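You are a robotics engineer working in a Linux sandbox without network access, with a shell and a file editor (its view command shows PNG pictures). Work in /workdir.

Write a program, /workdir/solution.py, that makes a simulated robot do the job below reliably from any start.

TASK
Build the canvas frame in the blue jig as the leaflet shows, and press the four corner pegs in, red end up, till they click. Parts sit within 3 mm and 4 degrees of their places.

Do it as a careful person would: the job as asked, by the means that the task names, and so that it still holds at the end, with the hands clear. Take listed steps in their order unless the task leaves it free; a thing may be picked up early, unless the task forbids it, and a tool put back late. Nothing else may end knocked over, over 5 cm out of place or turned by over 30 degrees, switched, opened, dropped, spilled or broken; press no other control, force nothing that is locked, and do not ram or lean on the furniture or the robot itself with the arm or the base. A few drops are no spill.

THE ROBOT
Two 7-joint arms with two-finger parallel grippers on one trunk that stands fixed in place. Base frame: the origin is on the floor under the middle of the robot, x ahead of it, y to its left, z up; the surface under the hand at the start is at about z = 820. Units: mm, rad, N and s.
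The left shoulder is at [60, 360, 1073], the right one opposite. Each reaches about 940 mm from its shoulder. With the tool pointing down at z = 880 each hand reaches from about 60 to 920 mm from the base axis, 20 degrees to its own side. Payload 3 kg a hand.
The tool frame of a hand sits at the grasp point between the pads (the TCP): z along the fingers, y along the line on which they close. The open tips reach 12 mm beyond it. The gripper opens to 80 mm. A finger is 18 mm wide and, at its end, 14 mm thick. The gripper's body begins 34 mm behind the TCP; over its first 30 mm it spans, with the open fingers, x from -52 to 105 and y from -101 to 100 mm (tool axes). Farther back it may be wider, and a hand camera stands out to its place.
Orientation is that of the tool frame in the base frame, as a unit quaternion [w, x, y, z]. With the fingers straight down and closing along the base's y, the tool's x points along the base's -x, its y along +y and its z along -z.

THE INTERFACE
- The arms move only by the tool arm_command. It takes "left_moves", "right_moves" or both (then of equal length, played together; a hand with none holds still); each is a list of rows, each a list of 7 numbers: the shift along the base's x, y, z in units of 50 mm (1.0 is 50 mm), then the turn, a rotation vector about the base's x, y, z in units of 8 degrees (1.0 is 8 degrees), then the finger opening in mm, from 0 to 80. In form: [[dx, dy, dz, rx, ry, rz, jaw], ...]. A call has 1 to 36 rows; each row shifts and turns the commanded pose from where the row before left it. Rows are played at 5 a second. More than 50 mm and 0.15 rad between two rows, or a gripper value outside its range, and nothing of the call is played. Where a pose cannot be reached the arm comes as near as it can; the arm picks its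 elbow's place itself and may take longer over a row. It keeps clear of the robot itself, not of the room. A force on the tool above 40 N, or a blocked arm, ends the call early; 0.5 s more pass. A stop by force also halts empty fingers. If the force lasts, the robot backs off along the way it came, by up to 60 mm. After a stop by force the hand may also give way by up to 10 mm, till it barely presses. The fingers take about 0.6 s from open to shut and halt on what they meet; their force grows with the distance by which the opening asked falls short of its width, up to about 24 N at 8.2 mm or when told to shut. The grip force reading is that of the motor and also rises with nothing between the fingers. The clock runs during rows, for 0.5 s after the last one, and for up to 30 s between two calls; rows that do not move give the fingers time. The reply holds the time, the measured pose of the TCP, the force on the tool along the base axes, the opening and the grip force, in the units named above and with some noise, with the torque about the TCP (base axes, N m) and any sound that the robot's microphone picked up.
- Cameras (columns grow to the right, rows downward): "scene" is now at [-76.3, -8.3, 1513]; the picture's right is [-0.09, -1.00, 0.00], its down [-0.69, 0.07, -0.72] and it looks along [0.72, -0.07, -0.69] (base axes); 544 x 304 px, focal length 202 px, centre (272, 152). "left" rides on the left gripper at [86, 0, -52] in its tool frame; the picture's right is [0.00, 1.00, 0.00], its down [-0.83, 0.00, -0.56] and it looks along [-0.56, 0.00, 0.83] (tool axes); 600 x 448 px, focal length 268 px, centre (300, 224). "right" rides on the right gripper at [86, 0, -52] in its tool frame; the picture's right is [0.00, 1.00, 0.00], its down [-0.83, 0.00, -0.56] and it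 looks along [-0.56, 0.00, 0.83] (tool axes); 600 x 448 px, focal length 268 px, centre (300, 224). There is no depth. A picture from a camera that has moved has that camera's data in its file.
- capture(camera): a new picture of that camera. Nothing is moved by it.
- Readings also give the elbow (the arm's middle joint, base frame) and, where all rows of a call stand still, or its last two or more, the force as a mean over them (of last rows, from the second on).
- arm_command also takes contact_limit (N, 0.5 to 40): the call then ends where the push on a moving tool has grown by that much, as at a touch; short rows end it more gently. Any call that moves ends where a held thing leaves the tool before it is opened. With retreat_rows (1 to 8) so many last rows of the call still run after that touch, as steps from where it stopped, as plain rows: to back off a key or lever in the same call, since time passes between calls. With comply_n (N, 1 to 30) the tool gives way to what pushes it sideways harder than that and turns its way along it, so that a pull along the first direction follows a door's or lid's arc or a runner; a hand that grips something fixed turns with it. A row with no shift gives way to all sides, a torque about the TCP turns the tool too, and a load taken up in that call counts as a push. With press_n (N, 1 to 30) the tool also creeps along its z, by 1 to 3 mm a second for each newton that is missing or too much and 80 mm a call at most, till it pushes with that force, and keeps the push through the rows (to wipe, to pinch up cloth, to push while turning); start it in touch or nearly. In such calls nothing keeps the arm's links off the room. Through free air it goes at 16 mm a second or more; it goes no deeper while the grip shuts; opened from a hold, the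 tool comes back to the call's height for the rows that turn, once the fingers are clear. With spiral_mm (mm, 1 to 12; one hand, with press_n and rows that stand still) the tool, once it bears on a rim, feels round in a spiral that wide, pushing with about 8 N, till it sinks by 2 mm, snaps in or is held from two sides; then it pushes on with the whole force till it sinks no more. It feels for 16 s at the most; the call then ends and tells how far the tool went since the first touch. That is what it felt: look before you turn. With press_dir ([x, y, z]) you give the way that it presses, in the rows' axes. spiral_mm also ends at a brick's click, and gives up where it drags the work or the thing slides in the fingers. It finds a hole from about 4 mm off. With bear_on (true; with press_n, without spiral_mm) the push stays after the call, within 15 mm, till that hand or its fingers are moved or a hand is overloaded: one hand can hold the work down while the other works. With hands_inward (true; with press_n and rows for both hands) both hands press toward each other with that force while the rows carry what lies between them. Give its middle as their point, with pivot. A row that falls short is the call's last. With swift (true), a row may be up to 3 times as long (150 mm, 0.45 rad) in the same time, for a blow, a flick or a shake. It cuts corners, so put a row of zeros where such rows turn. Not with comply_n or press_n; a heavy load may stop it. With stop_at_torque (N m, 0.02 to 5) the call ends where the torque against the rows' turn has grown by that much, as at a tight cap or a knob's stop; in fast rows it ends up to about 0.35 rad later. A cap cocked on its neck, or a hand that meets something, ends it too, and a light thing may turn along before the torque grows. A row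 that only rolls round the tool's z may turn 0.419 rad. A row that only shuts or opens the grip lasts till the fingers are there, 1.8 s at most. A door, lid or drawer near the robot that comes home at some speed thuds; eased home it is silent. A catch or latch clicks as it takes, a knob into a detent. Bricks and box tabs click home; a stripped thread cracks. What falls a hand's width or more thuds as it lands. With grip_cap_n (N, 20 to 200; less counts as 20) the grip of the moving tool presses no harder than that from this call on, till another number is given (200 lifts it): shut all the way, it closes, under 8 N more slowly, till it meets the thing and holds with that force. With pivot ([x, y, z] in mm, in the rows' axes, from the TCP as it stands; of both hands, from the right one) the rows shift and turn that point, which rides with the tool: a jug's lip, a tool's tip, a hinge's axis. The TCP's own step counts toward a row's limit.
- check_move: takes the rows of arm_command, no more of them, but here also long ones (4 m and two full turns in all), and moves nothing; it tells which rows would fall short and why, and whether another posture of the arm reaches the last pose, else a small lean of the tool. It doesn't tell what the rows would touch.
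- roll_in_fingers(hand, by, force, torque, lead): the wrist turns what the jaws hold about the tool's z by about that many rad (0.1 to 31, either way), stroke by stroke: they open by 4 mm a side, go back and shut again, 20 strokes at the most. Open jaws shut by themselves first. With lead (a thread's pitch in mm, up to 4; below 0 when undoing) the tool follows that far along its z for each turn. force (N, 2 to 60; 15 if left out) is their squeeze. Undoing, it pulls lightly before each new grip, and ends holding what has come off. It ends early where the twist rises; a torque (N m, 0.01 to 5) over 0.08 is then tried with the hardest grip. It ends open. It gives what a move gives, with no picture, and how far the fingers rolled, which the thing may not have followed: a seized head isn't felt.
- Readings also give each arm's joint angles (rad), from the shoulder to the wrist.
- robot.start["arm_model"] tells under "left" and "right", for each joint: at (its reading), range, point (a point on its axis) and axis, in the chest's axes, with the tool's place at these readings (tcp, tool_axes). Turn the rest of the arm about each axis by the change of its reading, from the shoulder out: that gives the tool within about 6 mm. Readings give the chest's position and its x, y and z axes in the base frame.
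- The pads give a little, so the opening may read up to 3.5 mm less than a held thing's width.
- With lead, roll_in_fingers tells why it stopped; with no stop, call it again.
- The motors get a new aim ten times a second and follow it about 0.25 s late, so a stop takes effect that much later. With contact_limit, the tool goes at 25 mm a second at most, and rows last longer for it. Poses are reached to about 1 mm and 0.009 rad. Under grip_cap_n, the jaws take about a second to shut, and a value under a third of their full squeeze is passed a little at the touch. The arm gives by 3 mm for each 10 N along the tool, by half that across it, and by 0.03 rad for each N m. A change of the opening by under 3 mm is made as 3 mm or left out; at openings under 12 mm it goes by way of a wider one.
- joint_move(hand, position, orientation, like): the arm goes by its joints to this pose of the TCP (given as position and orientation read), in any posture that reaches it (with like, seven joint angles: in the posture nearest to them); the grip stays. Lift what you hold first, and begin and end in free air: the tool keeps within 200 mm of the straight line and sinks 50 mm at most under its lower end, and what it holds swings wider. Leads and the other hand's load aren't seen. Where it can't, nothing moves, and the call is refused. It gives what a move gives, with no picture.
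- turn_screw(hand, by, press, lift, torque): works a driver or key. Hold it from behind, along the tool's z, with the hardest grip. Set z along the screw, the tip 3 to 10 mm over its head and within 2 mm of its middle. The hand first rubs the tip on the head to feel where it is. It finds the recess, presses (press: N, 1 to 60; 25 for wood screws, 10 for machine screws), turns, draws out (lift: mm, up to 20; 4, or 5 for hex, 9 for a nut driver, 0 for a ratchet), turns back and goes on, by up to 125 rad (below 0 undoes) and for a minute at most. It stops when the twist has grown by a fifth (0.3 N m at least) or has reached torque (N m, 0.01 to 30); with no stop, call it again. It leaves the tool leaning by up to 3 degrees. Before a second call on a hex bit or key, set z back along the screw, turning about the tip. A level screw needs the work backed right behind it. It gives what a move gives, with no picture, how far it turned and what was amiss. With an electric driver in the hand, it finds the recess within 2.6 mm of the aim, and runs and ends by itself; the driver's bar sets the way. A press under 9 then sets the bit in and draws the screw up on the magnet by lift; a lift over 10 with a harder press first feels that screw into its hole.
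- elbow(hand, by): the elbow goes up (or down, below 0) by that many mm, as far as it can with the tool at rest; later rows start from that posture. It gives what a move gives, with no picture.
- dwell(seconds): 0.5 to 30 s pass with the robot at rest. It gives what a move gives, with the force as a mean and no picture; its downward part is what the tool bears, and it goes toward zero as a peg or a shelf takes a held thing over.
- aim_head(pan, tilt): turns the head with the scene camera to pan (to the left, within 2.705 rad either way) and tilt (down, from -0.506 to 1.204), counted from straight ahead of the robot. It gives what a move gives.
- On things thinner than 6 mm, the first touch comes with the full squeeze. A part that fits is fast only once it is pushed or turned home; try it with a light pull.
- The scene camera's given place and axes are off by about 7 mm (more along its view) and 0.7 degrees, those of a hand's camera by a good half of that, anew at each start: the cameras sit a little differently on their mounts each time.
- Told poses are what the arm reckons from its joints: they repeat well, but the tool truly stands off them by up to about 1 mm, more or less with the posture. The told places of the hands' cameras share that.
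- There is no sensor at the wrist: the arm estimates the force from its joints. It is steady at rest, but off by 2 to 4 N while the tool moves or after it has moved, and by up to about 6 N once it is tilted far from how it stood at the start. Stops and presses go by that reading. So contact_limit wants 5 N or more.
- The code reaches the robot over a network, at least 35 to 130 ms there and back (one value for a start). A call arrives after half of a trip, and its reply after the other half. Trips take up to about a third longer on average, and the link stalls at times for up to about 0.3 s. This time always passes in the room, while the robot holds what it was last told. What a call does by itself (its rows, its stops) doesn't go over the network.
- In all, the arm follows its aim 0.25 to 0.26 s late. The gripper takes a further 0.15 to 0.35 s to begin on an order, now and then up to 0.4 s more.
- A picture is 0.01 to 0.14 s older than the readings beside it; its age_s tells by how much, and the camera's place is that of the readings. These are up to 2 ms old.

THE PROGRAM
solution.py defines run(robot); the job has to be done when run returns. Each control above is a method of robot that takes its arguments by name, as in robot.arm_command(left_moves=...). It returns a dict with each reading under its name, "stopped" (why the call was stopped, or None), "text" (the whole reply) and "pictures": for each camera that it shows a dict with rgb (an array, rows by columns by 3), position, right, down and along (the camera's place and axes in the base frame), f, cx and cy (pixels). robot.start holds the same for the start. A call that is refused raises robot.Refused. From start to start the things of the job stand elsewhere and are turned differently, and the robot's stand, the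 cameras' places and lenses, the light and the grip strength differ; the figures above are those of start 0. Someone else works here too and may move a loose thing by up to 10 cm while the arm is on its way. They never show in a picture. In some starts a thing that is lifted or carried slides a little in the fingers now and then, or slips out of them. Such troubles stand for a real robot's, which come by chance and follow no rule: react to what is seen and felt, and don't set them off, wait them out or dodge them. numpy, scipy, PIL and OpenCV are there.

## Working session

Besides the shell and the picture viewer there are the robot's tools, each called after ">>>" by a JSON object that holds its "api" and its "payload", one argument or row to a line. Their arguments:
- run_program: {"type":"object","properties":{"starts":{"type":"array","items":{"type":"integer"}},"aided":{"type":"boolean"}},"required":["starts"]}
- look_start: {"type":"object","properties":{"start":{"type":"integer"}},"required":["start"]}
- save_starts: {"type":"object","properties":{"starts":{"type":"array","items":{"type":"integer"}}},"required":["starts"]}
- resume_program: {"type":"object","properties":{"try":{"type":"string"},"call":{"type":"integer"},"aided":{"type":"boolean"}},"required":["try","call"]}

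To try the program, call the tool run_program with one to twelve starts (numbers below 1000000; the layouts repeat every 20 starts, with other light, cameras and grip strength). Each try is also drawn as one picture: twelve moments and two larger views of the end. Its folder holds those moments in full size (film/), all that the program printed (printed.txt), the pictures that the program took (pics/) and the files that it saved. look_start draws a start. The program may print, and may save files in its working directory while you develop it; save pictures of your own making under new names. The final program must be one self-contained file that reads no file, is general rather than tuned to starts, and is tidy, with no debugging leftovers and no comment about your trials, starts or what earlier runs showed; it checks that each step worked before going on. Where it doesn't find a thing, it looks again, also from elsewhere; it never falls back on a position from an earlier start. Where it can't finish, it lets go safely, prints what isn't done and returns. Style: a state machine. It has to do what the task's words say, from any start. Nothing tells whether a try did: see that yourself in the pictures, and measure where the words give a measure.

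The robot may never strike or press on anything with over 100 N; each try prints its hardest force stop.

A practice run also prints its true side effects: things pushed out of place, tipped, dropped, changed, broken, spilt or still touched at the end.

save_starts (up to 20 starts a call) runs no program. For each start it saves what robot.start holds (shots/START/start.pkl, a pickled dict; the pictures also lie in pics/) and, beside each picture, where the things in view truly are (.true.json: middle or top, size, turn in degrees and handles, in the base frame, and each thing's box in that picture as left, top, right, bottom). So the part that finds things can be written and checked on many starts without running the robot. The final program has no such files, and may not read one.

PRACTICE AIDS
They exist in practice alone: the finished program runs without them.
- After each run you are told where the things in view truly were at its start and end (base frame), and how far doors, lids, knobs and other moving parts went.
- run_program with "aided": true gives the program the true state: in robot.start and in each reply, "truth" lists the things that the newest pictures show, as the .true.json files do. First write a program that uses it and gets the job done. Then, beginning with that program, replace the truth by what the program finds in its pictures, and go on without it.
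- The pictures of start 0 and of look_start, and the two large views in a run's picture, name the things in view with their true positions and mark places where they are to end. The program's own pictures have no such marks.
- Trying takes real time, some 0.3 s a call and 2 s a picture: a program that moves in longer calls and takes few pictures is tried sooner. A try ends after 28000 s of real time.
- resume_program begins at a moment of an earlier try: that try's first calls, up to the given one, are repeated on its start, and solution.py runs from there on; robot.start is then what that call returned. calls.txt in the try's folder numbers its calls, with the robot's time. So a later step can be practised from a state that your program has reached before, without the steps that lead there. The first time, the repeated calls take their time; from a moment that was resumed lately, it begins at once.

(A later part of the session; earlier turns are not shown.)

```bash
cd /workdir; cat src/a_geometry.py src/b_vision.py
```

```text
"""Builds the canvas frame in its jig and presses the four corner pegs home.

The hand cameras find each thing by fitting a model of its edges to their
pictures. A state machine then takes the parts in the leaflet's order, checks
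every step by sight and by touch, and goes back a step where one has failed.
Lengths are in mm, forces in N, and angles in degrees unless they are called rad.
"""
from copy import copy
from enum import Enum, auto
from itertools import product

import cv2
import numpy as np
from scipy.spatial.transform import Rotation

UP = np.array([0.0, 0.0, 1.0])


# ---------------------------------------------------------------- geometry

def unit(vectors):
    return vectors / np.maximum(np.linalg.norm(vectors, axis=-1, keepdims=True), 1e-9)


def turn(x=0.0, y=0.0, z=0.0):
    """The rotation matrix of a rotation vector."""
    return Rotation.from_rotvec([x, y, z], degrees=True).as_matrix()


def rotation_vector(matrix):
    return Rotation.from_matrix(matrix).as_rotvec(degrees=True)


def angle_between(a, b):
    return np.degrees(np.arccos(np.clip(unit(a) @ unit(b), -1.0, 1.0)))


def ramp(values, low, high):
    """0 up to low, 1 from high on, and a straight line between."""
    return np.clip((values - low) / (high - low), 0, 1)


def grid(*axes):
    return np.stack(np.meshgrid(*axes, indexing="ij"), -1).reshape(-1, len(axes))


def span(limit, step):
    """Evenly spaced values from -limit to limit, zero among them."""
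    count = int(np.ceil(limit / step))
    return np.linspace(-limit, limit, 2 * count + 1)


class Pose:
    """A rigid placement: position t and rotation matrix R."""

    def __init__(self, t=(0.0, 0.0, 0.0), R=None):
        self.t = np.array(t, float)
        self.R = np.eye(3) if R is None else R

    def __call__(self, points):
        return np.asarray(points, float) @ self.R.T + self.t

    def __matmul__(self, other):
        return Pose(self(other.t), self.R @ other.R)

    def local(self, points):
        return (np.asarray(points, float) - self.t) @ self.R

    def inverse(self):
        return Pose(-self.t @ self.R, self.R.T)

    def shifted(self, shift):
        return Pose(self.t + shift, self.R)

    def at_height(self, z):
        return Pose((self.t[0], self.t[1], z), self.R)

    def nudged(self, twist):
        """This pose after a shift and a turn in its own axes."""
        return self @ Pose(twist[:3], turn(*twist[3:]))

    def twist_to(self, other):
        return np.r_[self.local(other.t), rotation_vector(self.R.T @ other.R)]

    @property
    def yaw(self):
        return np.degrees(np.arctan2(self.R[1, 0], self.R[0, 0]))

    @property
    def tilt(self):
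        return angle_between(self.R[:, 2], UP)


# ------------------------------------------------------------------ shapes

def box(x, y, z):
    """The low and the high corner of a box that spans three ranges."""
    return np.sort(np.array([x, y, z], float), axis=1).T


def line(a, b, step=3.0):
    """Samples (point, direction) along a straight edge, short of its ends."""
    a, b = np.array(a, float), np.array(b, float)
    length = np.linalg.norm(b - a)
    count = max(1, round((length - 2.0) / step))
    along = 1.0 + (np.arange(count) + 0.5) / count * (length - 2.0)
    way = (b - a) / length
    return np.hstack([a + along[:, None] * way, np.tile(way, (count, 1))])


def rectangle(x, y, z, step=3.0):
    """Samples of a level rectangle, anticlockwise as seen from above."""
    (x0, x1), (y0, y1) = sorted(x), sorted(y)
    corners = [(x0, y0, z), (x1, y0, z), (x1, y1, z), (x0, y1, z)]
    return np.vstack([line(corners[k - 1], corners[k], step) for k in range(4)])


def arc(x, z, radius, count, start=0.0, end=360.0):
    """Samples of a level arc round (x, 0, z)."""
    a = np.radians(start + (np.arange(count) + 0.5) / count * (end - start))
    way, zero = np.sign(end - start), np.zeros(count)
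    return np.stack([x + radius * np.cos(a), radius * np.sin(a), z + zero,
                     -way * np.sin(a), way * np.cos(a), zero], 1)


class Shape:
    """What a thing looks like, in its own axes.

    boxes make up its bulk and edges are samples of all its edges; the main
    ones are those along x, or round the top of a peg. outline
    holds the samples that stand out from above; seen from there, the side that
    has more of the tint (weights of red, green and blue) lies to their left.
    A shape without an outline is round: it always turns its x axis to the camera.
    """

    def __init__(self, name, boxes, edges, outline=None, tint=None):
        self.name = name
        self.boxes = np.array(boxes)
        self.edges = np.vstack(edges)
        self.round = outline is None
        self.outline = None if self.round else np.vstack(outline).astype(np.float32)
        self.tint = tint
        self.main = self.edges[:, 2] > 13 if self.round else np.abs(self.edges[:, 3]) > 0.999
        self.half = np.abs(self.boxes).max(axis=(0, 1))
        self.cloud = np.vstack([
            grid(*[np.linspace(lo, hi, 2 + int((hi - lo) / 7)) for lo, hi in b.T])
            for b in self.boxes])


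def bar_shape(name, half_width, profile, slabs, tops, holes):
    """A bar along x: its side profile, the slabs in it, its top faces and its holes."""
    y = (-half_width, half_width)
    edges = [arc(x, z, 6.3, 20) for x, z in holes]
    for (x0, z0), (x1, z1) in zip(profile, profile[1:] + profile[:1]):
        edges.append(line((x0, y[0], z0), (x0, y[1], z0), 2.0))
        edges += [line((x0, side, z0), (x1, side, z1)) for side in y]
    outline = [rectangle(x, y, z, 9.0) for x, z in tops]
    outline += [arc(x, z, 6.3, 8, 360.0, 0.0) for x, z in holes]
    return Shape(name, [box(x, y, z) for x, z in slabs], edges, outline, (0.4, 0.6, 0.0))


def long_bar_shape():
    half = [(120, -9), (120, 0), (87.3, 0), (87.3, 9), (13.6, 9), (13.6, 0)]
    return bar_shape(
        "long bar", 16.0, half + [(-x, z) for x, z in half[::-1]],
        slabs=[((-120, 120), (-9, 0)), ((13.6, 87.3), (-9, 9)), ((-87.3, -13.6), (-9, 9))],
        tops=[((s * a, s * b), z) for s in (1, -1) for a, b, z in ((13.6, 87.3, 9), (87.3, 120, 0))],
        holes=[(104, 0), (-104, 0)])


def cross_bar_shape(name, half_width, holes):
    half = [(57.5, -9), (57.5, 0), (90, 0), (90, 9)]
    return bar_shape(
        name, half_width, half + [(-x, z) for x, z in half[::-1]],
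        slabs=[((-90, 90), (0, 9)), ((-57.5, 57.5), (-9, 9))],
        tops=[((-90, 90), 9)], holes=holes)


def peg_shape():
    """A peg along z, with the red end at the top."""
    sides = [line((0, y, -10), (0, y, 11.5), 2.0) for y in (-6, 6)]
    bulk = [box((-3.5, 3.5), (-6, 6), (-14, 14)), box((-6, 6), (-3.5, 3.5), (-10, 10))]
    return Shape("peg", bulk, sides + [arc(0, 14, 4.8, 16), arc(0, -14, 4.2, 12)])


def jig_shape():
    """The jig, from the middle of its floor; the long bars lie along its y."""
    plate = ((-102, 102), (-132, 132))
    boxes = [box(*plate, (-FLOOR, 0))]
    edges = [rectangle(*plate, 0), rectangle(*plate, -FLOOR)]
    stops = [((55, 100), (120.6, 130.3), 13.0, 2.5), ((90.6, 100), (85, 120.5), 8.3, 2.5),
             ((50.5, 57.3), (50.5, 70), 6.3, 1.6)]
    for sx, sy, (x, y, top, bevel) in product((1, -1), (1, -1), stops):
        x, y, inset = sx * np.array(x), sy * np.array(y), np.array([bevel, -bevel])
        boxes.append(box(x, y, (0, top)))
        edges += [rectangle(x, y, 0), rectangle(x, y, top - 2.8),
                  rectangle(x + sx * inset, y + sy * inset, top)]
    return Shape("jig", boxes, edges, [rectangle(*plate, -1.0, 14.0)], (-0.6, 0.0, 0.6))


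def board_shape():
    """The board on which the jig and the parts are laid out, in the jig's axes."""
    top = ((-112, 112), (-400, 400))
    edges = [rectangle(*top, -FLOOR), rectangle(*top, -FLOOR - 10)]
    return Shape("board", [box(*top, (-TABLE, -FLOOR))], edges, edges, (0.4, 0.6, 0.0))


FLOOR = 6.0          # the jig's floor above the board
TABLE = 32.0         # and above the table
LONG, PEG, JIG, BOARD = long_bar_shape(), peg_shape(), jig_shape(), board_shape()
SHORT = cross_bar_shape("short bar", 16.0, [(74, 9), (-74, 9)])
BRACE = cross_bar_shape("cross brace", 13.0, [])


class Body:
    """A pose that is being estimated, with the shape of the thing if it is one.

    prior is where it was thought to be, and doubt says by how much that may be
    off, along and about its own axes.
    """

    def __init__(self, shape, pose, doubt=None):
        self.shape = shape
        self.expect(pose, doubt)

    def expect(self, pose, doubt):
        self.pose = self.prior = pose
        self.doubt = None if doubt is None else np.array(doubt, float)

    def points(self):
        return self.pose(self.shape.cloud)

    def distance(self, points):
        """How far points lie outside the body; below zero inside it."""
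        local = self.pose.local(points)[:, None]
        outside = np.maximum(self.shape.boxes[:, 0] - local, local - self.shape.boxes[:, 1])
        gap = np.linalg.norm(np.maximum(outside, 0), axis=2) + np.minimum(outside.max(2), 0)
        return gap.min(1)

    def hides(self, points, eye):
        """Which points the body hides from the eye."""
        local = self.pose.local(points)[:, None]
        ray = self.pose.local(eye) - local
        ray[np.abs(ray) < 1e-6] = 1e-6
        a = (self.shape.boxes[:, 0] + 0.4 - local) / ray
        b = (self.shape.boxes[:, 1] - 0.4 - local) / ray
        enter, leave = np.minimum(a, b).max(2), np.maximum(a, b).min(2)
        return (np.maximum(enter, 0) < np.minimum(leave, 1)).any(1)


# ------------------------------------------------------------------ seeing

MOUNT_DOUBT = (5.0, 5.0, 5.0, 0.6, 0.6, 0.6)
ARM_DOUBT = (0.4, 0.4, 0.4, 0.08, 0.08, 0.08)


class View:
    """A picture from a hand camera, and where it was taken.

    The camera stands at its told place, corrected by the hand's mount and by
    a sway of this one picture. Both are estimated along with the things.
    """

    def __init__(self, picture, tool, opening, mount):
        self.rgb = picture["rgb"].astype(np.float32)
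        self.smooth = cv2.GaussianBlur(self.rgb, (0, 0), 0.7)
        red, green, _ = cv2.split(cv2.GaussianBlur(self.rgb, (0, 0), 1.0) + 5)
        self.redness = np.log(red / green)
        self.f = picture["f"]
        self.centre = np.array([picture["cx"] - 0.5, picture["cy"] - 0.5])
        axes = np.array([picture["right"], picture["down"], picture["along"]]).T
        self.told = Pose(tool.t, Rotation.from_matrix(axes).as_matrix())
        self.tool, self.opening, self.mount = tool, opening, mount
        self.sway = Body(None, Pose(), ARM_DOUBT)
        self.fields = {}
        self.clear = self.clear_pixels()

    @property
    def pose(self):
        return self.told @ self.mount.pose @ self.sway.pose

    def project(self, points):
        seen = self.pose.local(points)
        return seen[:, :2] / np.maximum(seen[:, 2:], 1.0) * self.f + self.centre

    def clear_pixels(self):
        """Which pixels show something other than the hand itself."""
        clear = np.zeros(self.rgb.shape[:2], np.uint8)
        clear[4:-4, 4:-4] = 1
        w, margin = self.opening / 2, 1.0 if self.mount.doubt is None else 5.0
        pad = [(w, 12), (w + 14, 12), (w + 16, -8), (w, -9)]
        stem = [(w + 6, -8), (w + 16, -6), (w + 28, -32), (w + 8, -32)]
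        pieces = [[(x, s * y, z) for x in (-9, 9) for y, z in piece]
                  for s in (1, -1) for piece in (pad, stem)]
        pieces.append([(x, y, -34) for x in (-20, 20) for y in (-100, 100)])
        for piece in pieces:
            swollen = (np.array(piece)[:, None] + margin * grid(*[(-1, 1)] * 3)).reshape(-1, 3)
            corners = self.project(self.tool(swollen)).astype(np.int32)
            cv2.fillConvexPoly(clear, cv2.convexHull(corners), 0)
        return clear.astype(bool)

    def without(self, bodies):
        """This view with the edges of known bodies blanked out."""
        blank = np.zeros(self.clear.shape, np.uint8)
        for body in bodies:
            points = body.pose(Match(body, self, bodies, 1.0).local)
            radii = (5.0 if body.shape.round else 2.0) * self.f / self.pose.local(points)[:, 2]
            for (u, v), radius in zip(np.rint(self.project(points)), radii):
                cv2.circle(blank, (int(u), int(v)), round(radius + 0.5), 1, -1)
        view = copy(self)
        view.clear, view.fields = self.clear & (blank == 0), {}
        return view

    def red_spots(self, count):
        """The directions in which the picture has its most striking red spots."""
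        rise = cv2.GaussianBlur(self.redness, (0, 0), 3) - cv2.GaussianBlur(self.redness, (0, 0), 9)
        peaks = (rise == cv2.dilate(rise, np.ones((9, 9)))) & (self.redness > 0.5) & self.clear
        pixels = np.argwhere(peaks)[np.argsort(-rise[peaks])[:count], ::-1]
        return np.c_[(pixels - self.centre) / self.f, np.ones(len(pixels))] @ self.pose.R.T

    def shows(self, points):
        rows, columns = self.clear.shape
        u, v = np.rint(self.project(points)).T
        clear = self.clear[v.clip(0, rows - 1).astype(int), u.clip(0, columns - 1).astype(int)]
        return clear & (self.pose.local(points)[:, 2] > 25)

    def field(self, tint, blur):
        """Arrows across the picture's edges toward the tint, spread by blur pixels."""
        if (tint, None) not in self.fields:
            level = np.log(cv2.GaussianBlur(self.rgb, (0, 0), 1.0) + 12) @ np.float32(tint)
            dx, dy = (cv2.Sobel(level, cv2.CV_32F, *d) / 8 for d in ((1, 0), (0, 1)))
            size = np.hypot(dx, dy) + 1e-6
            thin = cv2.Canny(np.int16(dx * 8000), np.int16(dy * 8000), 80, 120, L2gradient=True)
            sharp = ramp(size - cv2.GaussianBlur(size, (0, 0), 3), 0.003, 0.015)
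            weight = (thin > 0) * self.clear * sharp / size
            self.fields[tint, None] = np.float32(np.dstack([dx * weight, dy * weight]))
        if (tint, blur) not in self.fields:
            arrows = cv2.GaussianBlur(self.fields[tint, None], (0, 0), blur) * (2.5 * blur)
            arrows /= np.maximum(np.linalg.norm(arrows, axis=2, keepdims=True), 1)
            self.fields[tint, blur] = np.dstack([arrows, self.clear.astype(np.float32)])
        return self.fields[tint, blur]

    def nearest_edges(self, pixels, normals, reach):
        """How far along each normal the best edge within reach lies, and its contrast."""
        steps = np.arange(-reach - 1, reach + 1.01, 0.25)
        track = pixels[:, None] + normals[:, None] * steps[:, None]
        beside = (normals[:, ::-1] * (1, -1))[:, None]
        colours = sum(cv2.remap(self.smooth, np.float32(track + k * beside), None, cv2.INTER_CUBIC)
                      for k in (-1, 0, 1)) / 3
        contrast = np.linalg.norm(colours[:, 4:] - colours[:, :-4], axis=2)
        contrast /= np.sqrt(colours.mean(axis=(1, 2)) + 10)[:, None]
        offsets = steps[3:-3]
        before, here, after = contrast[:, :-2], contrast[:, 1:-1], contrast[:, 2:]
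        merit = ((here >= before) & (here > after)) * here * np.exp(-(offsets / reach) ** 2)
        best = np.arange(len(merit)), merit.argmax(1)
        a, b, c = before[best], here[best], after[best]
        between = 0.125 * (a - c) / np.minimum(a - 2 * b + c, -1e-6)
        return offsets[best[1]] + between.clip(-0.25, 0.25), b * (merit[best] > 0)


def facing(positions, rotations, eye):
    """Rotations turned about their z so that their x points toward the eye."""
    z = rotations[..., 2]
    y = unit(np.cross(z, eye - positions))
    return np.stack([np.cross(y, z), y, z], -1)


class Match:
    """The edge samples of a body that a view should show, and the edges found by them."""

    def __init__(self, body, view, others, reach):
        self.body, self.view = body, view
        eye, pose = view.pose.t, body.pose
        if body.shape.round:
            pose = Pose(pose.t, facing(pose.t, pose.R, eye))
        points, ways = pose(body.shape.edges[:, :3]), body.shape.edges[:, 3:] @ pose.R.T
        keep = np.flatnonzero(view.shows(points))
        for screen in [Body(body.shape, pose)] + [b for b in others if b is not body]:
            keep = keep[~screen.hides(points[keep], eye)]
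        points, self.kept = points[keep], keep
        self.local = body.pose.local(points)
        pixels = view.project(points)
        self.normals = unit(view.project(points + 0.1 * ways[keep]) - pixels)[:, ::-1] * (1, -1)
        self.offsets, contrast = (view.nearest_edges(pixels, self.normals, reach)
                                  if len(keep) else np.zeros((2, 0)))
        self.found = pixels + self.normals * self.offsets[:, None]
        self.weights = np.clip((contrast - 0.25) / 1.0, 0, 1)

    def equations(self):
        """The misses in pixels, and each unknown's effect on them."""
        camera, points = self.view.pose, self.body.pose(self.local)
        seen = camera.local(points)
        misses = ((self.view.project(points) - self.found) * self.normals).sum(1)
        inward = -(self.normals * seen[:, :2]).sum(1) / seen[:, 2]
        pull = np.c_[self.normals, inward] * (self.view.f / seen[:, 2:]) @ camera.R.T

        def effect(pose):
            moment = np.radians(np.cross(points - pose.t, pull))
            return np.hstack([pull @ pose.R, moment @ pose.R])

        of_camera = -effect(camera)
        return misses, [(self.body, effect(self.body.pose)),
                        (self.view.mount, of_camera), (self.view.sway, of_camera)]


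def adjust(bodies, views, free, screens=(), reaches=(4, 3, 2, 1.5, 1.5)):
    """Moves the free poses till the edges of the bodies lie on those of the pictures."""
    slot = {id(body): slice(6 * k, 6 * k + 6) for k, body in enumerate(free)}
    firmness = np.concatenate([body.doubt for body in free]) ** -2.0
    others = list(bodies) + list(screens)
    for reach in reaches:
        matches = [Match(body, view, others, reach) for body in bodies for view in views]
        for _ in range(3):
            normal = np.diag(firmness)
            slope = firmness * np.concatenate([b.prior.twist_to(b.pose) for b in free])
            for match in matches:
                misses, effects = match.equations()
                weights = match.weights / (1 + (misses / (0.3 * reach)) ** 2)
                effects = [(slot[id(b)], e) for b, e in effects if id(b) in slot]
                for rows, a in effects:
                    slope[rows] += a.T @ (weights * misses)
                    for columns, b in effects:
                        normal[rows, columns] += a.T @ (weights[:, None] * b)
            step = -np.linalg.solve(normal, slope)
            for body in free:
                body.pose = body.pose.nudged(step[slot[id(body)]])


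def support(body, views, screens=()):
    """The share of the visible edges that the pictures bear out; both kinds must do well."""
    matches = [Match(body, view, screens, 2.0) for view in views]
    borne = np.concatenate([m.weights * np.exp(-(m.offsets / 0.9) ** 2) for m in matches])
    kept = np.concatenate([m.kept for m in matches])
    shares = [borne[kind[kept]].sum() / max(kind[kept].sum(), 0.08 * kind.sum())
              for kind in (body.shape.main, ~body.shape.main)]
    return np.sqrt(shares[0] * shares[1])


def in_camera(view, t, R, points):
    """The x, y and z of points in a view's axes, one row for each of many poses."""
    t, R = np.float32(view.pose.local(t)), np.float32(view.pose.R.T @ R)
    return [R[:, k] @ np.float32(points).T + t[:, k:k + 1] for k in range(3)]


def sample(view, image, x, y, z):
    """An image's values where points in the view's axes appear."""
    scale = np.float32(view.f) / np.maximum(z, 1)
    cx, cy = np.float32(view.centre)
    return cv2.remap(image, x * scale + cx, y * scale + cy, cv2.INTER_LINEAR)


def outline_votes(shape, view, t, R, blur):
    """How much of an outline lies on edges of its tint, and how much of it is in view."""
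    x, y, z = in_camera(view, t, R, shape.outline[:, :3])
    dx, dy, dz = in_camera(view, np.tile(view.pose.t, (len(t), 1)), R, shape.outline[:, 3:])
    dx, dy = dx * z - x * dz, dy * z - y * dz
    arrows = sample(view, view.field(shape.tint, blur), x, y, z)
    across = (arrows[..., 0] * dy - arrows[..., 1] * dx) / (np.hypot(dx, dy) + 1e-6)
    return (across * arrows[..., 2]).mean(1), arrows[..., 2].mean(1)


def peg_votes(view, t, R, blur):
    """The same for a peg: it is redder than what lies round it, and only its top is bright red.

    The lower part of an upright peg doesn't count, as it may stand in a hole.
    """
    rim = np.array([(0, 6 * s, z, 0, s, 0) for s in (1, -1) for z in (-8, -3, 2, 6, 10)]
                   + [(-4 * s, y, 14 * s, -0.7 * s, 0, 0.7 * s) for s in (1, -1) for y in (-2, 2)])
    margin = (0.5 + 0.4 * blur) * rim[:, 3:]
    face = [(0, -2.5, 14), (0, 0, 14), (0, 2.5, 14), (6, 0, 6), (6, 0, 2)]
    upright = R[:, 2:, 2] > 0.9
    R = facing(t, R, view.pose.t)
    frontal = (R[..., 2] * unit(view.pose.t - t)).sum(1)
    R = R * np.where(frontal[:, None] > 0, (1, 1, 1), (1, -1, -1))[:, None]
    image = np.dstack([view.redness, np.float32(view.clear)])
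    inner, outer, end = (sample(view, image, *in_camera(view, t, R, points))
                         for points in (rim[:, :3] - margin, rim[:, :3] + margin, face))
    shown = inner[..., 1] * outer[..., 1] * ~(upright & (rim[:, 2] < 0))
    contrast = np.tanh((inner - outer)[..., 0] / 0.12) * ramp(inner[..., 0], 0.42, 0.56)
    top, flank = (part.mean(1) for part in np.split(ramp(end[..., 0], 0.8, 1.1), [3], axis=1))
    weight = 0.8 * np.clip(2.5 * frontal, -1, 1) * end[:, :3, 1].mean(1)
    stray = flank + 2 * ramp(outer[..., 0], 0.8, 1.1).mean(1)
    votes = (contrast * shown).mean(1) + weight * top - stray
    return votes, shown.mean(1) + np.maximum(weight, 0)


def likeness(shape, views, positions, rotations, blur):
    """For many poses at once, how well the pictures agree with the shape, from 0 to 1."""
    votes = np.zeros((2, len(positions)))
    for view, start in product(views, range(0, len(positions), 4000)):
        chunk = slice(start, start + 4000)
        t, R = positions[chunk], rotations[chunk]
        votes[:, chunk] += (peg_votes(view, t, R, blur) if shape.round
                            else outline_votes(shape, view, t, R, blur))
    return votes[0] / (votes[1] + 0.15 * len(views))


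def offspring(pose, twists):
    """The positions and rotations of a pose under many twists."""
    turns = Rotation.from_rotvec(twists[:, 3:], degrees=True).as_matrix()
    return pose(twists[:, :3]), pose.R @ turns


def search(shape, views, seeds, scatter, count=4, blur=4.0):
    """The likeliest distinct poses of a shape, grown from seeds (positions, rotations).

    scatter is how far, along and about its own axes, a seed may lie from the truth.
    """
    positions, rotations = seeds
    merit = likeness(shape, views, positions, rotations, blur)
    ends = rotations @ (shape.half * np.eye(3)[shape.half.argmax()])
    dice, found = np.random.default_rng(0), []
    while len(found) < count and (merit > 0.02).any():
        k = merit.argmax()
        pose = Pose(positions[k], rotations[k])
        apart = np.minimum(*(np.linalg.norm(ends + s * ends[k], axis=1) for s in (1, -1)))
        merit[np.linalg.norm(positions - pose.t, axis=1) + apart < 0.12 * shape.half.max() + 4] = 0
        for size in (1.0, 0.8, 0.6, 0.45, 0.3, 0.2):
            twists = dice.normal(size=(250, 6)) * scatter * size
            twists[0] = 0
            t, R = offspring(pose, twists)
            k = likeness(shape, views, t, R, max(1.0, round(blur * size))).argmax()
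            pose = Pose(t[k], R[k])
        found.append(pose)
    return found
```

```bash
cd /workdir; cat src/c_arm.py src/d_scene.py src/e_grips.py
```

```text
# -------------------------------------------------------------------- arms

DOWN = np.diag([-1.0, 1.0, -1.0])   # fingers down, camera on the robot's side
TIP = 12.0                          # the fingertips beyond the TCP
REACH = 795.0                       # from the shoulder, with the fingers down


def hand_points(opening):
    """Points on the fingers and under the hand's body, in the tool's axes."""
    w = opening / 2
    pad = grid(span(9, 4.5), w + np.linspace(0, 14, 4), np.linspace(-8, TIP, 5))
    stem = grid(span(9, 9), w + np.array([8, 16, 24]), (-28, -18))
    palm = grid(np.linspace(-52, 105, 12), span(101, 13), (-34,))
    fingers = np.vstack([pad, stem])
    return np.vstack([fingers, fingers * (1, -1, 1), palm])


class Arm:
    """One arm, with its gripper and its camera."""

    def __init__(self, robot, side):
        self.robot, self.side = robot, side
        self.outward = 1.0 if side == "left" else -1.0
        self.reading = robot.start
        self.opening = 80.0
        chest = Pose(robot.start["chest position"], np.array(robot.start["chest axes"]).T)
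        self.shoulder = chest(robot.start["arm_model"][side]["point"][0])
        self.rest = Pose(self.shoulder + (370, 110 * self.outward, -30), DOWN)
        picture = robot.capture(camera=side)["pictures"][side]
        offset = picture["position"] - self.tool.t
        self.mount = Body(None, Pose([offset @ picture[k] for k in ("right", "down", "along")]),
                          MOUNT_DOUBT)

    @property
    def tool(self):
        w, x, y, z = self.reading[self.side + "_orientation"]
        return Pose(self.reading[self.side + "_position"],
                    Rotation.from_quat([x, y, z, w]).as_matrix())

    @property
    def width(self):
        return self.reading[self.side + "_gripper_width"]

    def stretch(self, point):
        return np.linalg.norm((point - self.shoulder)[:2])

    def can_take(self, tool):
        """Whether the arm reaches a tool pose and its wrist turns that far."""
        yaw = Pose(R=tool.R @ DOWN).yaw * self.outward
        return self.stretch(tool.t) <= REACH and -115 <= yaw <= 70

    def play(self, shift, rotation=(0, 0, 0), speed=200.0, still=2, **options):
        """Shifts and turns the tool along a straight line; True if nothing stopped it."""
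        count = int(np.ceil(max(np.linalg.norm(shift) * 5 / speed, np.linalg.norm(rotation) / 7)))
        step = np.r_[np.divide(shift, 50), np.divide(rotation, 8)] / max(count, 1)
        rows = [step.tolist() + [self.opening]] * count + [[0.0] * 6 + [self.opening]] * still
        for k in range(0, len(rows), 36):
            moves = {self.side + "_moves": rows[k:k + 36]}
            self.reading = self.robot.arm_command(**moves, **options)
            if self.reading["stopped"]:
                return False
        return True

    def move(self, goal, speed=200.0, **options):
        """Goes straight to a tool pose; True if it got there."""
        for _ in range(3):
            tool = self.tool
            if not self.play(goal.t - tool.t, rotation_vector(goal.R @ tool.R.T), speed, **options):
                return False
            miss = self.tool.twist_to(goal)
            if np.linalg.norm(miss[:3]) < 2.0 and np.linalg.norm(miss[3:]) < 1.2:
                return True
        return False

    def feel(self, goal, force):
        """Goes gently toward a tool pose till the push has grown by force."""
        tool = self.tool
        self.play(goal.t - tool.t, rotation_vector(goal.R @ tool.R.T), 15.0, contact_limit=force)

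    def rise(self, height, speed=150.0):
        """Goes straight up to that height, if it is lower."""
        return self.tool.t[2] > height - 1 or self.move(self.tool.at_height(height), speed)

    def set_opening(self, opening):
        self.opening = float(opening)
        self.play((0, 0, 0), still=4, grip_cap_n=200)

    def wait(self, seconds):
        self.reading = self.robot.dwell(seconds=seconds)

    def look(self):
        picture = self.robot.capture(camera=self.side)["pictures"][self.side]
        return View(picture, self.tool, self.width, self.mount)


# ------------------------------------------------------------------- scene

STOCK = {LONG: 2, BRACE: 1, SHORT: 2, PEG: 4}
SURE = 0.45                         # the evidence for a thing where it was expected,
VERY_SURE = 0.62                    # and where it was not
PROUD = 7.0                         # a peg in its hole before it is pressed, above its seat
SEATED_DOUBT = (0.4, 0.4, 0.15, 0.1, 0.1, 0.2)


def level_seeds(centre, reach, step, heights, yaws):
    """Level poses all round a point."""
    seeds = grid(span(reach[0], step), span(reach[1], step), heights, yaws)
    turns = Rotation.from_rotvec(seeds[:, 3:] * UP, degrees=True).as_matrix()
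    return seeds[:, :3] + (centre[0], centre[1], 0), turns


def twists_within(limits, steps):
    return grid(*[span(limit, step) for limit, step in zip(limits, steps)])


def same_looking(shape, pose):
    """The poses in which a shape looks as it does in this one."""
    return [pose @ Pose(R=turn(z=a)) for a in range(0, 360, 10 if shape.round else 180)]


def peg_seeds(view, heights, tilts):
    """Poses of pegs that would show as the red spots of a view."""
    rays, eye = view.red_spots(40), view.pose.t
    rays = rays[rays[:, 2] < -0.1]
    spots = (eye + rays[:, None] * ((heights - eye[2]) / rays[:, 2:])[..., None]).reshape(-1, 3)
    turns = [turn(z=yaw) @ turn(y=tilt) for tilt in tilts for yaw in range(0, 360, 20 if tilt else 360)]
    anchors = (13, 4, -5) if any(tilts) else (13,)
    positions = [spots - anchor * R[:, 2] for R in turns for anchor in anchors]
    return np.vstack(positions), np.repeat(turns, len(anchors) * len(spots), axis=0)


def evidence(body, views, screens=()):
    """How well the pictures bear a body out, from 0 to 1."""
    if body.shape.round:
        return likeness(body.shape, views, body.pose.t[None], body.pose.R[None], 1.5)[0]
    return support(body, views, screens)


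def fits(shape, poses, views, doubt, prior=None, screens=(), judge=evidence):
    """Fits the shape from each of the poses; gives merits and bodies, the best first."""
    found = []
    for pose in poses:
        body = Body(shape, prior or pose, doubt)
        body.pose = pose
        adjust([body], views, [body], screens, reaches=(4, 2.5, 1.5, 1.5))
        surprise = np.linalg.norm(body.prior.twist_to(body.pose) / body.doubt)
        found.append((judge(body, views, screens) - 0.01 * surprise, body))
    return sorted(found, key=lambda fit: -fit[0])


class Slot:
    """A place in the frame, in the jig's axes, and the part that has been put there."""

    def __init__(self, name, shape, x, y, yaw=0.0):
        self.name, self.shape = name, shape
        self.pose = Pose((x, y, shape.half[2]), turn(z=yaw))
        self.part = None
        self.done = False
        self.tries = 0


class Scene:
    """What is known of the jig and the parts."""

    def __init__(self):
        self.jig = None
        self.parts = []
        self.slots = [Slot("far long bar", LONG, 74, 0, 90), Slot("near long bar", LONG, -74, 0, 90),
                      Slot("cross brace", BRACE, 0, 0),
                      Slot("left short bar", SHORT, 0, 104), Slot("right short bar", SHORT, 0, -104),
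                      Slot("far right peg", PEG, 74, -104), Slot("near right peg", PEG, -74, -104),
                      Slot("far left peg", PEG, 74, 104), Slot("near left peg", PEG, -74, 104)]

    @property
    def floor(self):
        return self.jig.pose.t[2]

    def placed(self):
        return [slot.part for slot in self.slots if slot.part]

    def loose(self):
        return [part for part in self.parts if part not in self.placed()]

    def besides(self, part):
        return [self.jig, Body(BOARD, self.jig.pose)] + [p for p in self.parts if p is not part]

    def count(self, shape):
        return sum(part.shape is shape for part in self.parts)

    def missing(self):
        return [shape for shape, count in STOCK.items() if self.count(shape) < count]

    def forget(self, part):
        self.parts = [other for other in self.parts if other is not part]
        for slot in self.slots:
            if slot.part is part:
                slot.part, slot.done = None, False

    def clearance(self, points, ignored=None):
        """The least distance from points to the table, the board, the jig and the parts."""
        gaps = [body.distance(points).min() for body in self.besides(ignored)]
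        return min(gaps + [points[:, 2].min() - self.floor + TABLE])

    def find_jig(self, views, surface):
        """Looks for the jig in pictures from cameras that are not calibrated yet."""
        best = SURE
        for view in views:
            seeds = level_seeds(view.tool.t, (240, 400), 8, surface + np.array([20, 40]), span(44, 4))
            for pose in search(JIG, [view], seeds, np.array([4, 4, 6, 0, 0, 2]), 3):
                merit = likeness(JIG, [view], pose.t[None], pose.R[None], 1.5)[0]
                if merit > best:
                    best, self.jig = merit, Body(JIG, pose, (10, 10, 10, 0.05, 0.05, 2))
        return self.jig is not None

    def calibrate(self, views, earlier):
        """Finds the jig's pose and the camera's mount together; True if they fit the views."""
        jig = self.jig
        for view in views:
            seeds = offspring(jig.pose, twists_within((24, 24, 20, 0, 0, 0), (3, 3, 4, 1, 1, 1)))
            poses = search(JIG, [view], seeds, np.array([2, 2, 2, 0.5, 0.5, 0.5]), 3)
            for _, seen in fits(JIG, poses, [view], (3, 3, 3, 1, 1, 1))[:1]:
                view.sway.pose = view.pose.inverse() @ jig.pose @ seen.pose.inverse() @ view.pose
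        every = earlier + views
        free = [jig, *{view.mount for view in every}, *(view.sway for view in every)]
        adjust([jig], every, free, reaches=(2, 2))
        for view in views:
            view.sway.pose = Pose()
        adjust([jig], every, free, reaches=(2.5, 2, 1.5, 1.5))
        return all(support(jig, [view]) > SURE for view in views)

    def register(self, view, screens=()):
        """Corrects a view's sway, and the seated bars, by what it shows of the frame."""
        bars = [part for part in self.placed() if not part.shape.round]
        for bar in bars:
            bar.expect(bar.pose, SEATED_DOUBT)
        others = [part for part in self.parts if part not in bars] + list(screens)
        adjust([self.jig] + bars, [view], [view.sway] + bars, others, reaches=(3, 2, 1.5))

    def follow(self, part, views, doubt=(4, 4, 2, 2, 2, 3)):
        """Refits a part near where it was thought to be; False if it is not there."""
        shape, doubt = part.shape, np.array(doubt, float)
        limits = np.r_[2 * doubt[:3], 0, 0, 0 if shape.round else doubt[5]]
        seeds = offspring(part.pose, twists_within(limits, (2, 2, 2, 1, 1, 2)))
        poses = [part.pose] + search(shape, views, seeds, doubt / 2, 2, 3.0)
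        others = self.besides(part)
        _, seen = fits(shape, poses, views, doubt, part.pose, others)[0]
        if evidence(seen, views[-1:], others) < SURE:
            return False
        part.pose = seen.pose
        if shape.round and part.pose.tilt < 10:
            part.pose = Pose(part.pose((0, 0, 10)) - 10 * UP)
        return True

    def possible(self, body):
        """Whether a part could be there: not behind the board, borne, and not inside another."""
        if self.jig.pose.local(body.pose.t)[0] > BOARD.half[0]:
            return False
        gap = self.clearance(body.points())
        if body.shape.round and body.pose.tilt < 25:
            return gap < 12 and all(np.linalg.norm(p.pose.t - body.pose.t) > 10 for p in self.parts)
        swallowed = any(body.distance(part.points()).min() < -4 for part in self.loose())
        return -3.5 < gap < (10 if body.shape.round else 3.5) and not swallowed

    def candidates(self, shape, views, spot, thorough):
        """Poses round a spot in which a shape may lie; thorough also tries tilted ones."""
        if shape.round:
            heights = self.floor + np.arange(-TABLE + 5, 55, 3)
            t, R = peg_seeds(views[-1], heights, (90, 50) if thorough else (0,))
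            near = np.linalg.norm((t - spot)[:, :2], axis=1) < 200
            lean = 10 if thorough else 2
            return search(shape, views, (t[near], R[near]), np.array([2, 2, 2, lean, lean, 0]), 10, 3.0)
        heights = self.floor + 9 + np.array([-FLOOR, 0, 6, 12, 19] if thorough else [-FLOOR])
        seeds = level_seeds(spot, (130, 150), 5, heights, np.arange(-90, 90, 4))
        scatter = np.array([3, 3, 4, 10, 4, 2] if thorough else [3, 3, 1, 0, 0, 2])
        return search(shape, views, seeds, scatter, 20 if thorough else 10)

    def discover(self, views, spot, thorough):
        """Looks round a spot for missing parts; True if it found some."""
        known, found = self.besides(None), []
        views = [view.without(known) for view in views]
        for shape in self.missing():
            poses = self.candidates(shape, views, spot, thorough)
            found += fits(shape, poses, views, (4, 4, 4, 5, 5, 4), None, known)
        for merit, body in sorted(found, key=lambda fit: -fit[0]):
            if merit >= VERY_SURE and body.shape in self.missing() and self.possible(body):
                self.parts.append(body)
        return len(self.besides(None)) > len(known)

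    def take_stock(self, views, spot, thorough):
        """Checks on the loose parts that the views show, and looks there for missing ones."""
        for part in self.loose():
            near = np.linalg.norm((part.pose.t - spot)[:2]) < 160
            shown = min(view.shows(part.points()).mean() for view in views)
            if near and shown > 0.6 and not self.follow(part, views):
                self.forget(part)
        for hard in [False, True][:1 + thorough]:
            while self.discover(views, spot, hard):
                pass

    def misfit(self, slot, part):
        """A part's offset from a slot in the jig's axes, and the angle between them."""
        pose = self.jig.pose.inverse() @ part.pose
        if slot.shape.round:
            return pose.t - slot.pose.t, pose.tilt
        turns = [slot.pose.twist_to(p)[3:] for p in same_looking(slot.shape, pose)]
        return pose.t - slot.pose.t, np.linalg.norm(turns, axis=1).min()

    def sits_in(self, slot, part):
        """Whether a bar is seated in the slot, or a peg stands in its hole."""
        if part.shape is not slot.shape:
            return False
        offset, angle = self.misfit(slot, part)
        if slot.shape.round:
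            return np.linalg.norm(offset[:2]) < 3.5 and offset[2] < 14 and angle < 12
        return np.linalg.norm(offset) < 2.6 and angle < 2.2

    def aim(self, slot):
        """Where a slot's part has to go, given how the parts under it really lie."""
        pose = self.jig.pose @ slot.pose
        x, y, _ = slot.pose.t
        if slot.shape is LONG:
            return pose
        if slot.shape is PEG:
            bar = min((p for p in self.placed() if p.shape is SHORT),
                      key=lambda p: np.linalg.norm(p.pose.t - pose.t))
            hole = bar.pose((74 * np.sign(bar.pose.local(pose.t)[0]), 0, 0))
            return Pose((hole[0], hole[1], pose.t[2] + PROUD), pose.R)
        far, near = (s.part.pose for s in self.slots[:2])
        leftward = self.jig.pose.R[:, 1]
        laps = [bar.t + (y + 0.5 * np.sign(y)) * bar.R[:, 0] * np.sign(bar.R[:, 0] @ leftward)
                for bar in (far, near)]
        middle, way = (laps[0] + laps[1]) / 2, laps[0] - laps[1]
        return Pose((middle[0], middle[1], pose.t[2]), turn(z=np.degrees(np.arctan2(way[1], way[0]))))


# ------------------------------------------------------------------- grips

MAX_LEAN = 8.0      # how far the hand leans along with a tilted part
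BACK_LIMIT = 140.0  # the hand stays this near the jig's middle: things stand behind the board


class Grip:
    """A way to take a part: the tool's pose in the part's axes, and the jaws' opening."""

    def __init__(self, hold, width, gap, cost):
        self.hold, self.width, self.cost = hold, width, cost
        self.opening = min(80.0, width + 2 * gap)
        self.release = min(80.0, width + 10)

    def tool_at(self, pose):
        """The tool's pose on a part, leaning with it no farther than is safe."""
        tool = pose @ self.hold
        axis = unit(np.cross(-tool.R[:, 2], UP))
        excess = max(angle_between(-tool.R[:, 2], UP) - MAX_LEAN, 0.0)
        return Pose(tool.t, turn(*axis * excess) @ tool.R)


def grips_for(shape):
    if shape.round:
        return [Grip(Pose((0, 0, 14 + TIP - depth), turn(z=yaw) @ DOWN), 12.0, gap, 19 - depth - gap)
                for yaw, depth, gap in product(range(0, 360, 30), (13, 8), (6, 3))]
    grips = [Grip(Pose((x, 0, 7), turn(z=yaw) @ DOWN), 2 * shape.half[1], gap, abs(x) / 5 + 9 - gap)
             for x, yaw, gap in product(span(75, 15), (0, 180), (9, 5, 2.5))]
    if shape is LONG:
        for grip in grips:
            grip.cost += 10
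        grips += [Grip(Pose((x, 0, 13.2), turn(z=yaw) @ DOWN), 73.7, 4, 0)
                  for x, yaw in product((-50.45, 50.45), (-90, 90))]
    return grips


def has_room(scene, part, pose, tool, opening):
    """Whether the open hand fits round a part in that pose."""
    points = tool(hand_points(opening))
    return (scene.jig.pose.local(points)[:, 0].max() < BACK_LIMIT
            and Body(part.shape, pose).distance(points).min() > 0.5
            and scene.clearance(points, part) > 1.5)


def placing(scene, shape, pose, grip):
    """Of the poses that look like this one, that which leaves the hand least turned."""
    straight = scene.jig.pose.R @ DOWN
    return max(same_looking(shape, pose), key=lambda p: np.trace(straight.T @ p.R @ grip.hold.R))


def can_place(scene, arm, part, pose, grip):
    pose = placing(scene, part.shape, pose, grip)
    tool = grip.tool_at(pose)
    return arm.can_take(tool) and has_room(scene, part, pose, tool, grip.release)


def choose_grip(scene, arms, part, goal, barred=()):
    """The best arm and grip for a part, or None.

    Best are those that also suit its goal; the first arm has a slight preference.
    """
    straight, options = scene.jig.pose.R @ DOWN, []
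    for arm, grip in product(arms, grips_for(part.shape)):
        tool = grip.tool_at(part.pose)
        if arm.can_take(tool) and not any(np.abs(tool.twist_to(b)).max() < 4 for b in barred):
            twist = np.linalg.norm(rotation_vector(straight.T @ tool.R))
            stretch = max(arm.stretch(tool.t), arm.stretch(placing(scene, part.shape, goal, grip)(grip.hold.t)))
            cost = grip.cost + twist / 10 + stretch / 50 + 3 * (arm is not arms[0])
            options.append((cost, arm, grip, tool))
    makeshift = None
    for _, arm, grip, tool in sorted(options, key=lambda option: option[0]):
        suits = can_place(scene, arm, part, goal, grip)
        if (suits or not makeshift) and has_room(scene, part, part.pose, tool, grip.opening):
            if suits:
                return arm, grip
            makeshift = arm, grip
    return makeshift


def resting_place(scene, arms, arm, part, grip, goal):
    """A free place to put a part down, from which some arm can take it to its goal."""
    jig, shape = scene.jig.pose, part.shape
    if shape.round:
        places = [scene.aim(slot) for slot in scene.slots if slot.shape.round and not slot.part]
    else:
        places = [jig @ Pose((x, side * y, shape.half[2] - FLOOR), turn(z=yaw))
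                  for x, y, side, yaw in product(span(75, 25), range(170, 380, 15), (1, -1), (0, 90))]
    places.sort(key=lambda place: np.linalg.norm(place.t - part.pose.t))
    for place in places:
        points = place(shape.cloud)
        on_board = (np.abs(jig.local(points))[:, :2] < (105, 395)).all()
        free = shape.round or on_board and min(b.distance(points).min() for b in scene.besides(part)) > 22
        onward = any(max(a.stretch(place.t), a.stretch(goal.t)) < REACH - 5 for a in arms)
        if free and onward and can_place(scene, arm, part, place, grip):
            return place
    return None


def choose_drag(scene, arms, part, goal):
    """A bar to drag aside and its shift, such that the part can be gripped; or None."""
    near = [bar for bar in scene.loose() if not bar.shape.round
            and (bar is part or bar.distance(part.points()).min() < 25)]
    for length, bar, way in product((15, 25, 40), near, ((0, 1, 0), (0, -1, 0), (1, 0, 0), (-1, 0, 0))):
        start = bar.pose
        shift = length * unit(start.R @ way * (1, 1, 0))
        path = np.vstack([bar.points() + shift * share for share in (0.3, 0.6, 1.0)])
        gap = min(body.distance(path).min() for body in scene.besides(bar))
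        on_board = (np.abs(scene.jig.pose.local(start.t + shift))[:2] < (95, 385)).all()
        bar.pose = start.shifted(shift)
        works = gap > 1 and on_board and choose_grip(scene, arms, part, goal)
        bar.pose = start
        if works:
            return bar, shift
    return None
```

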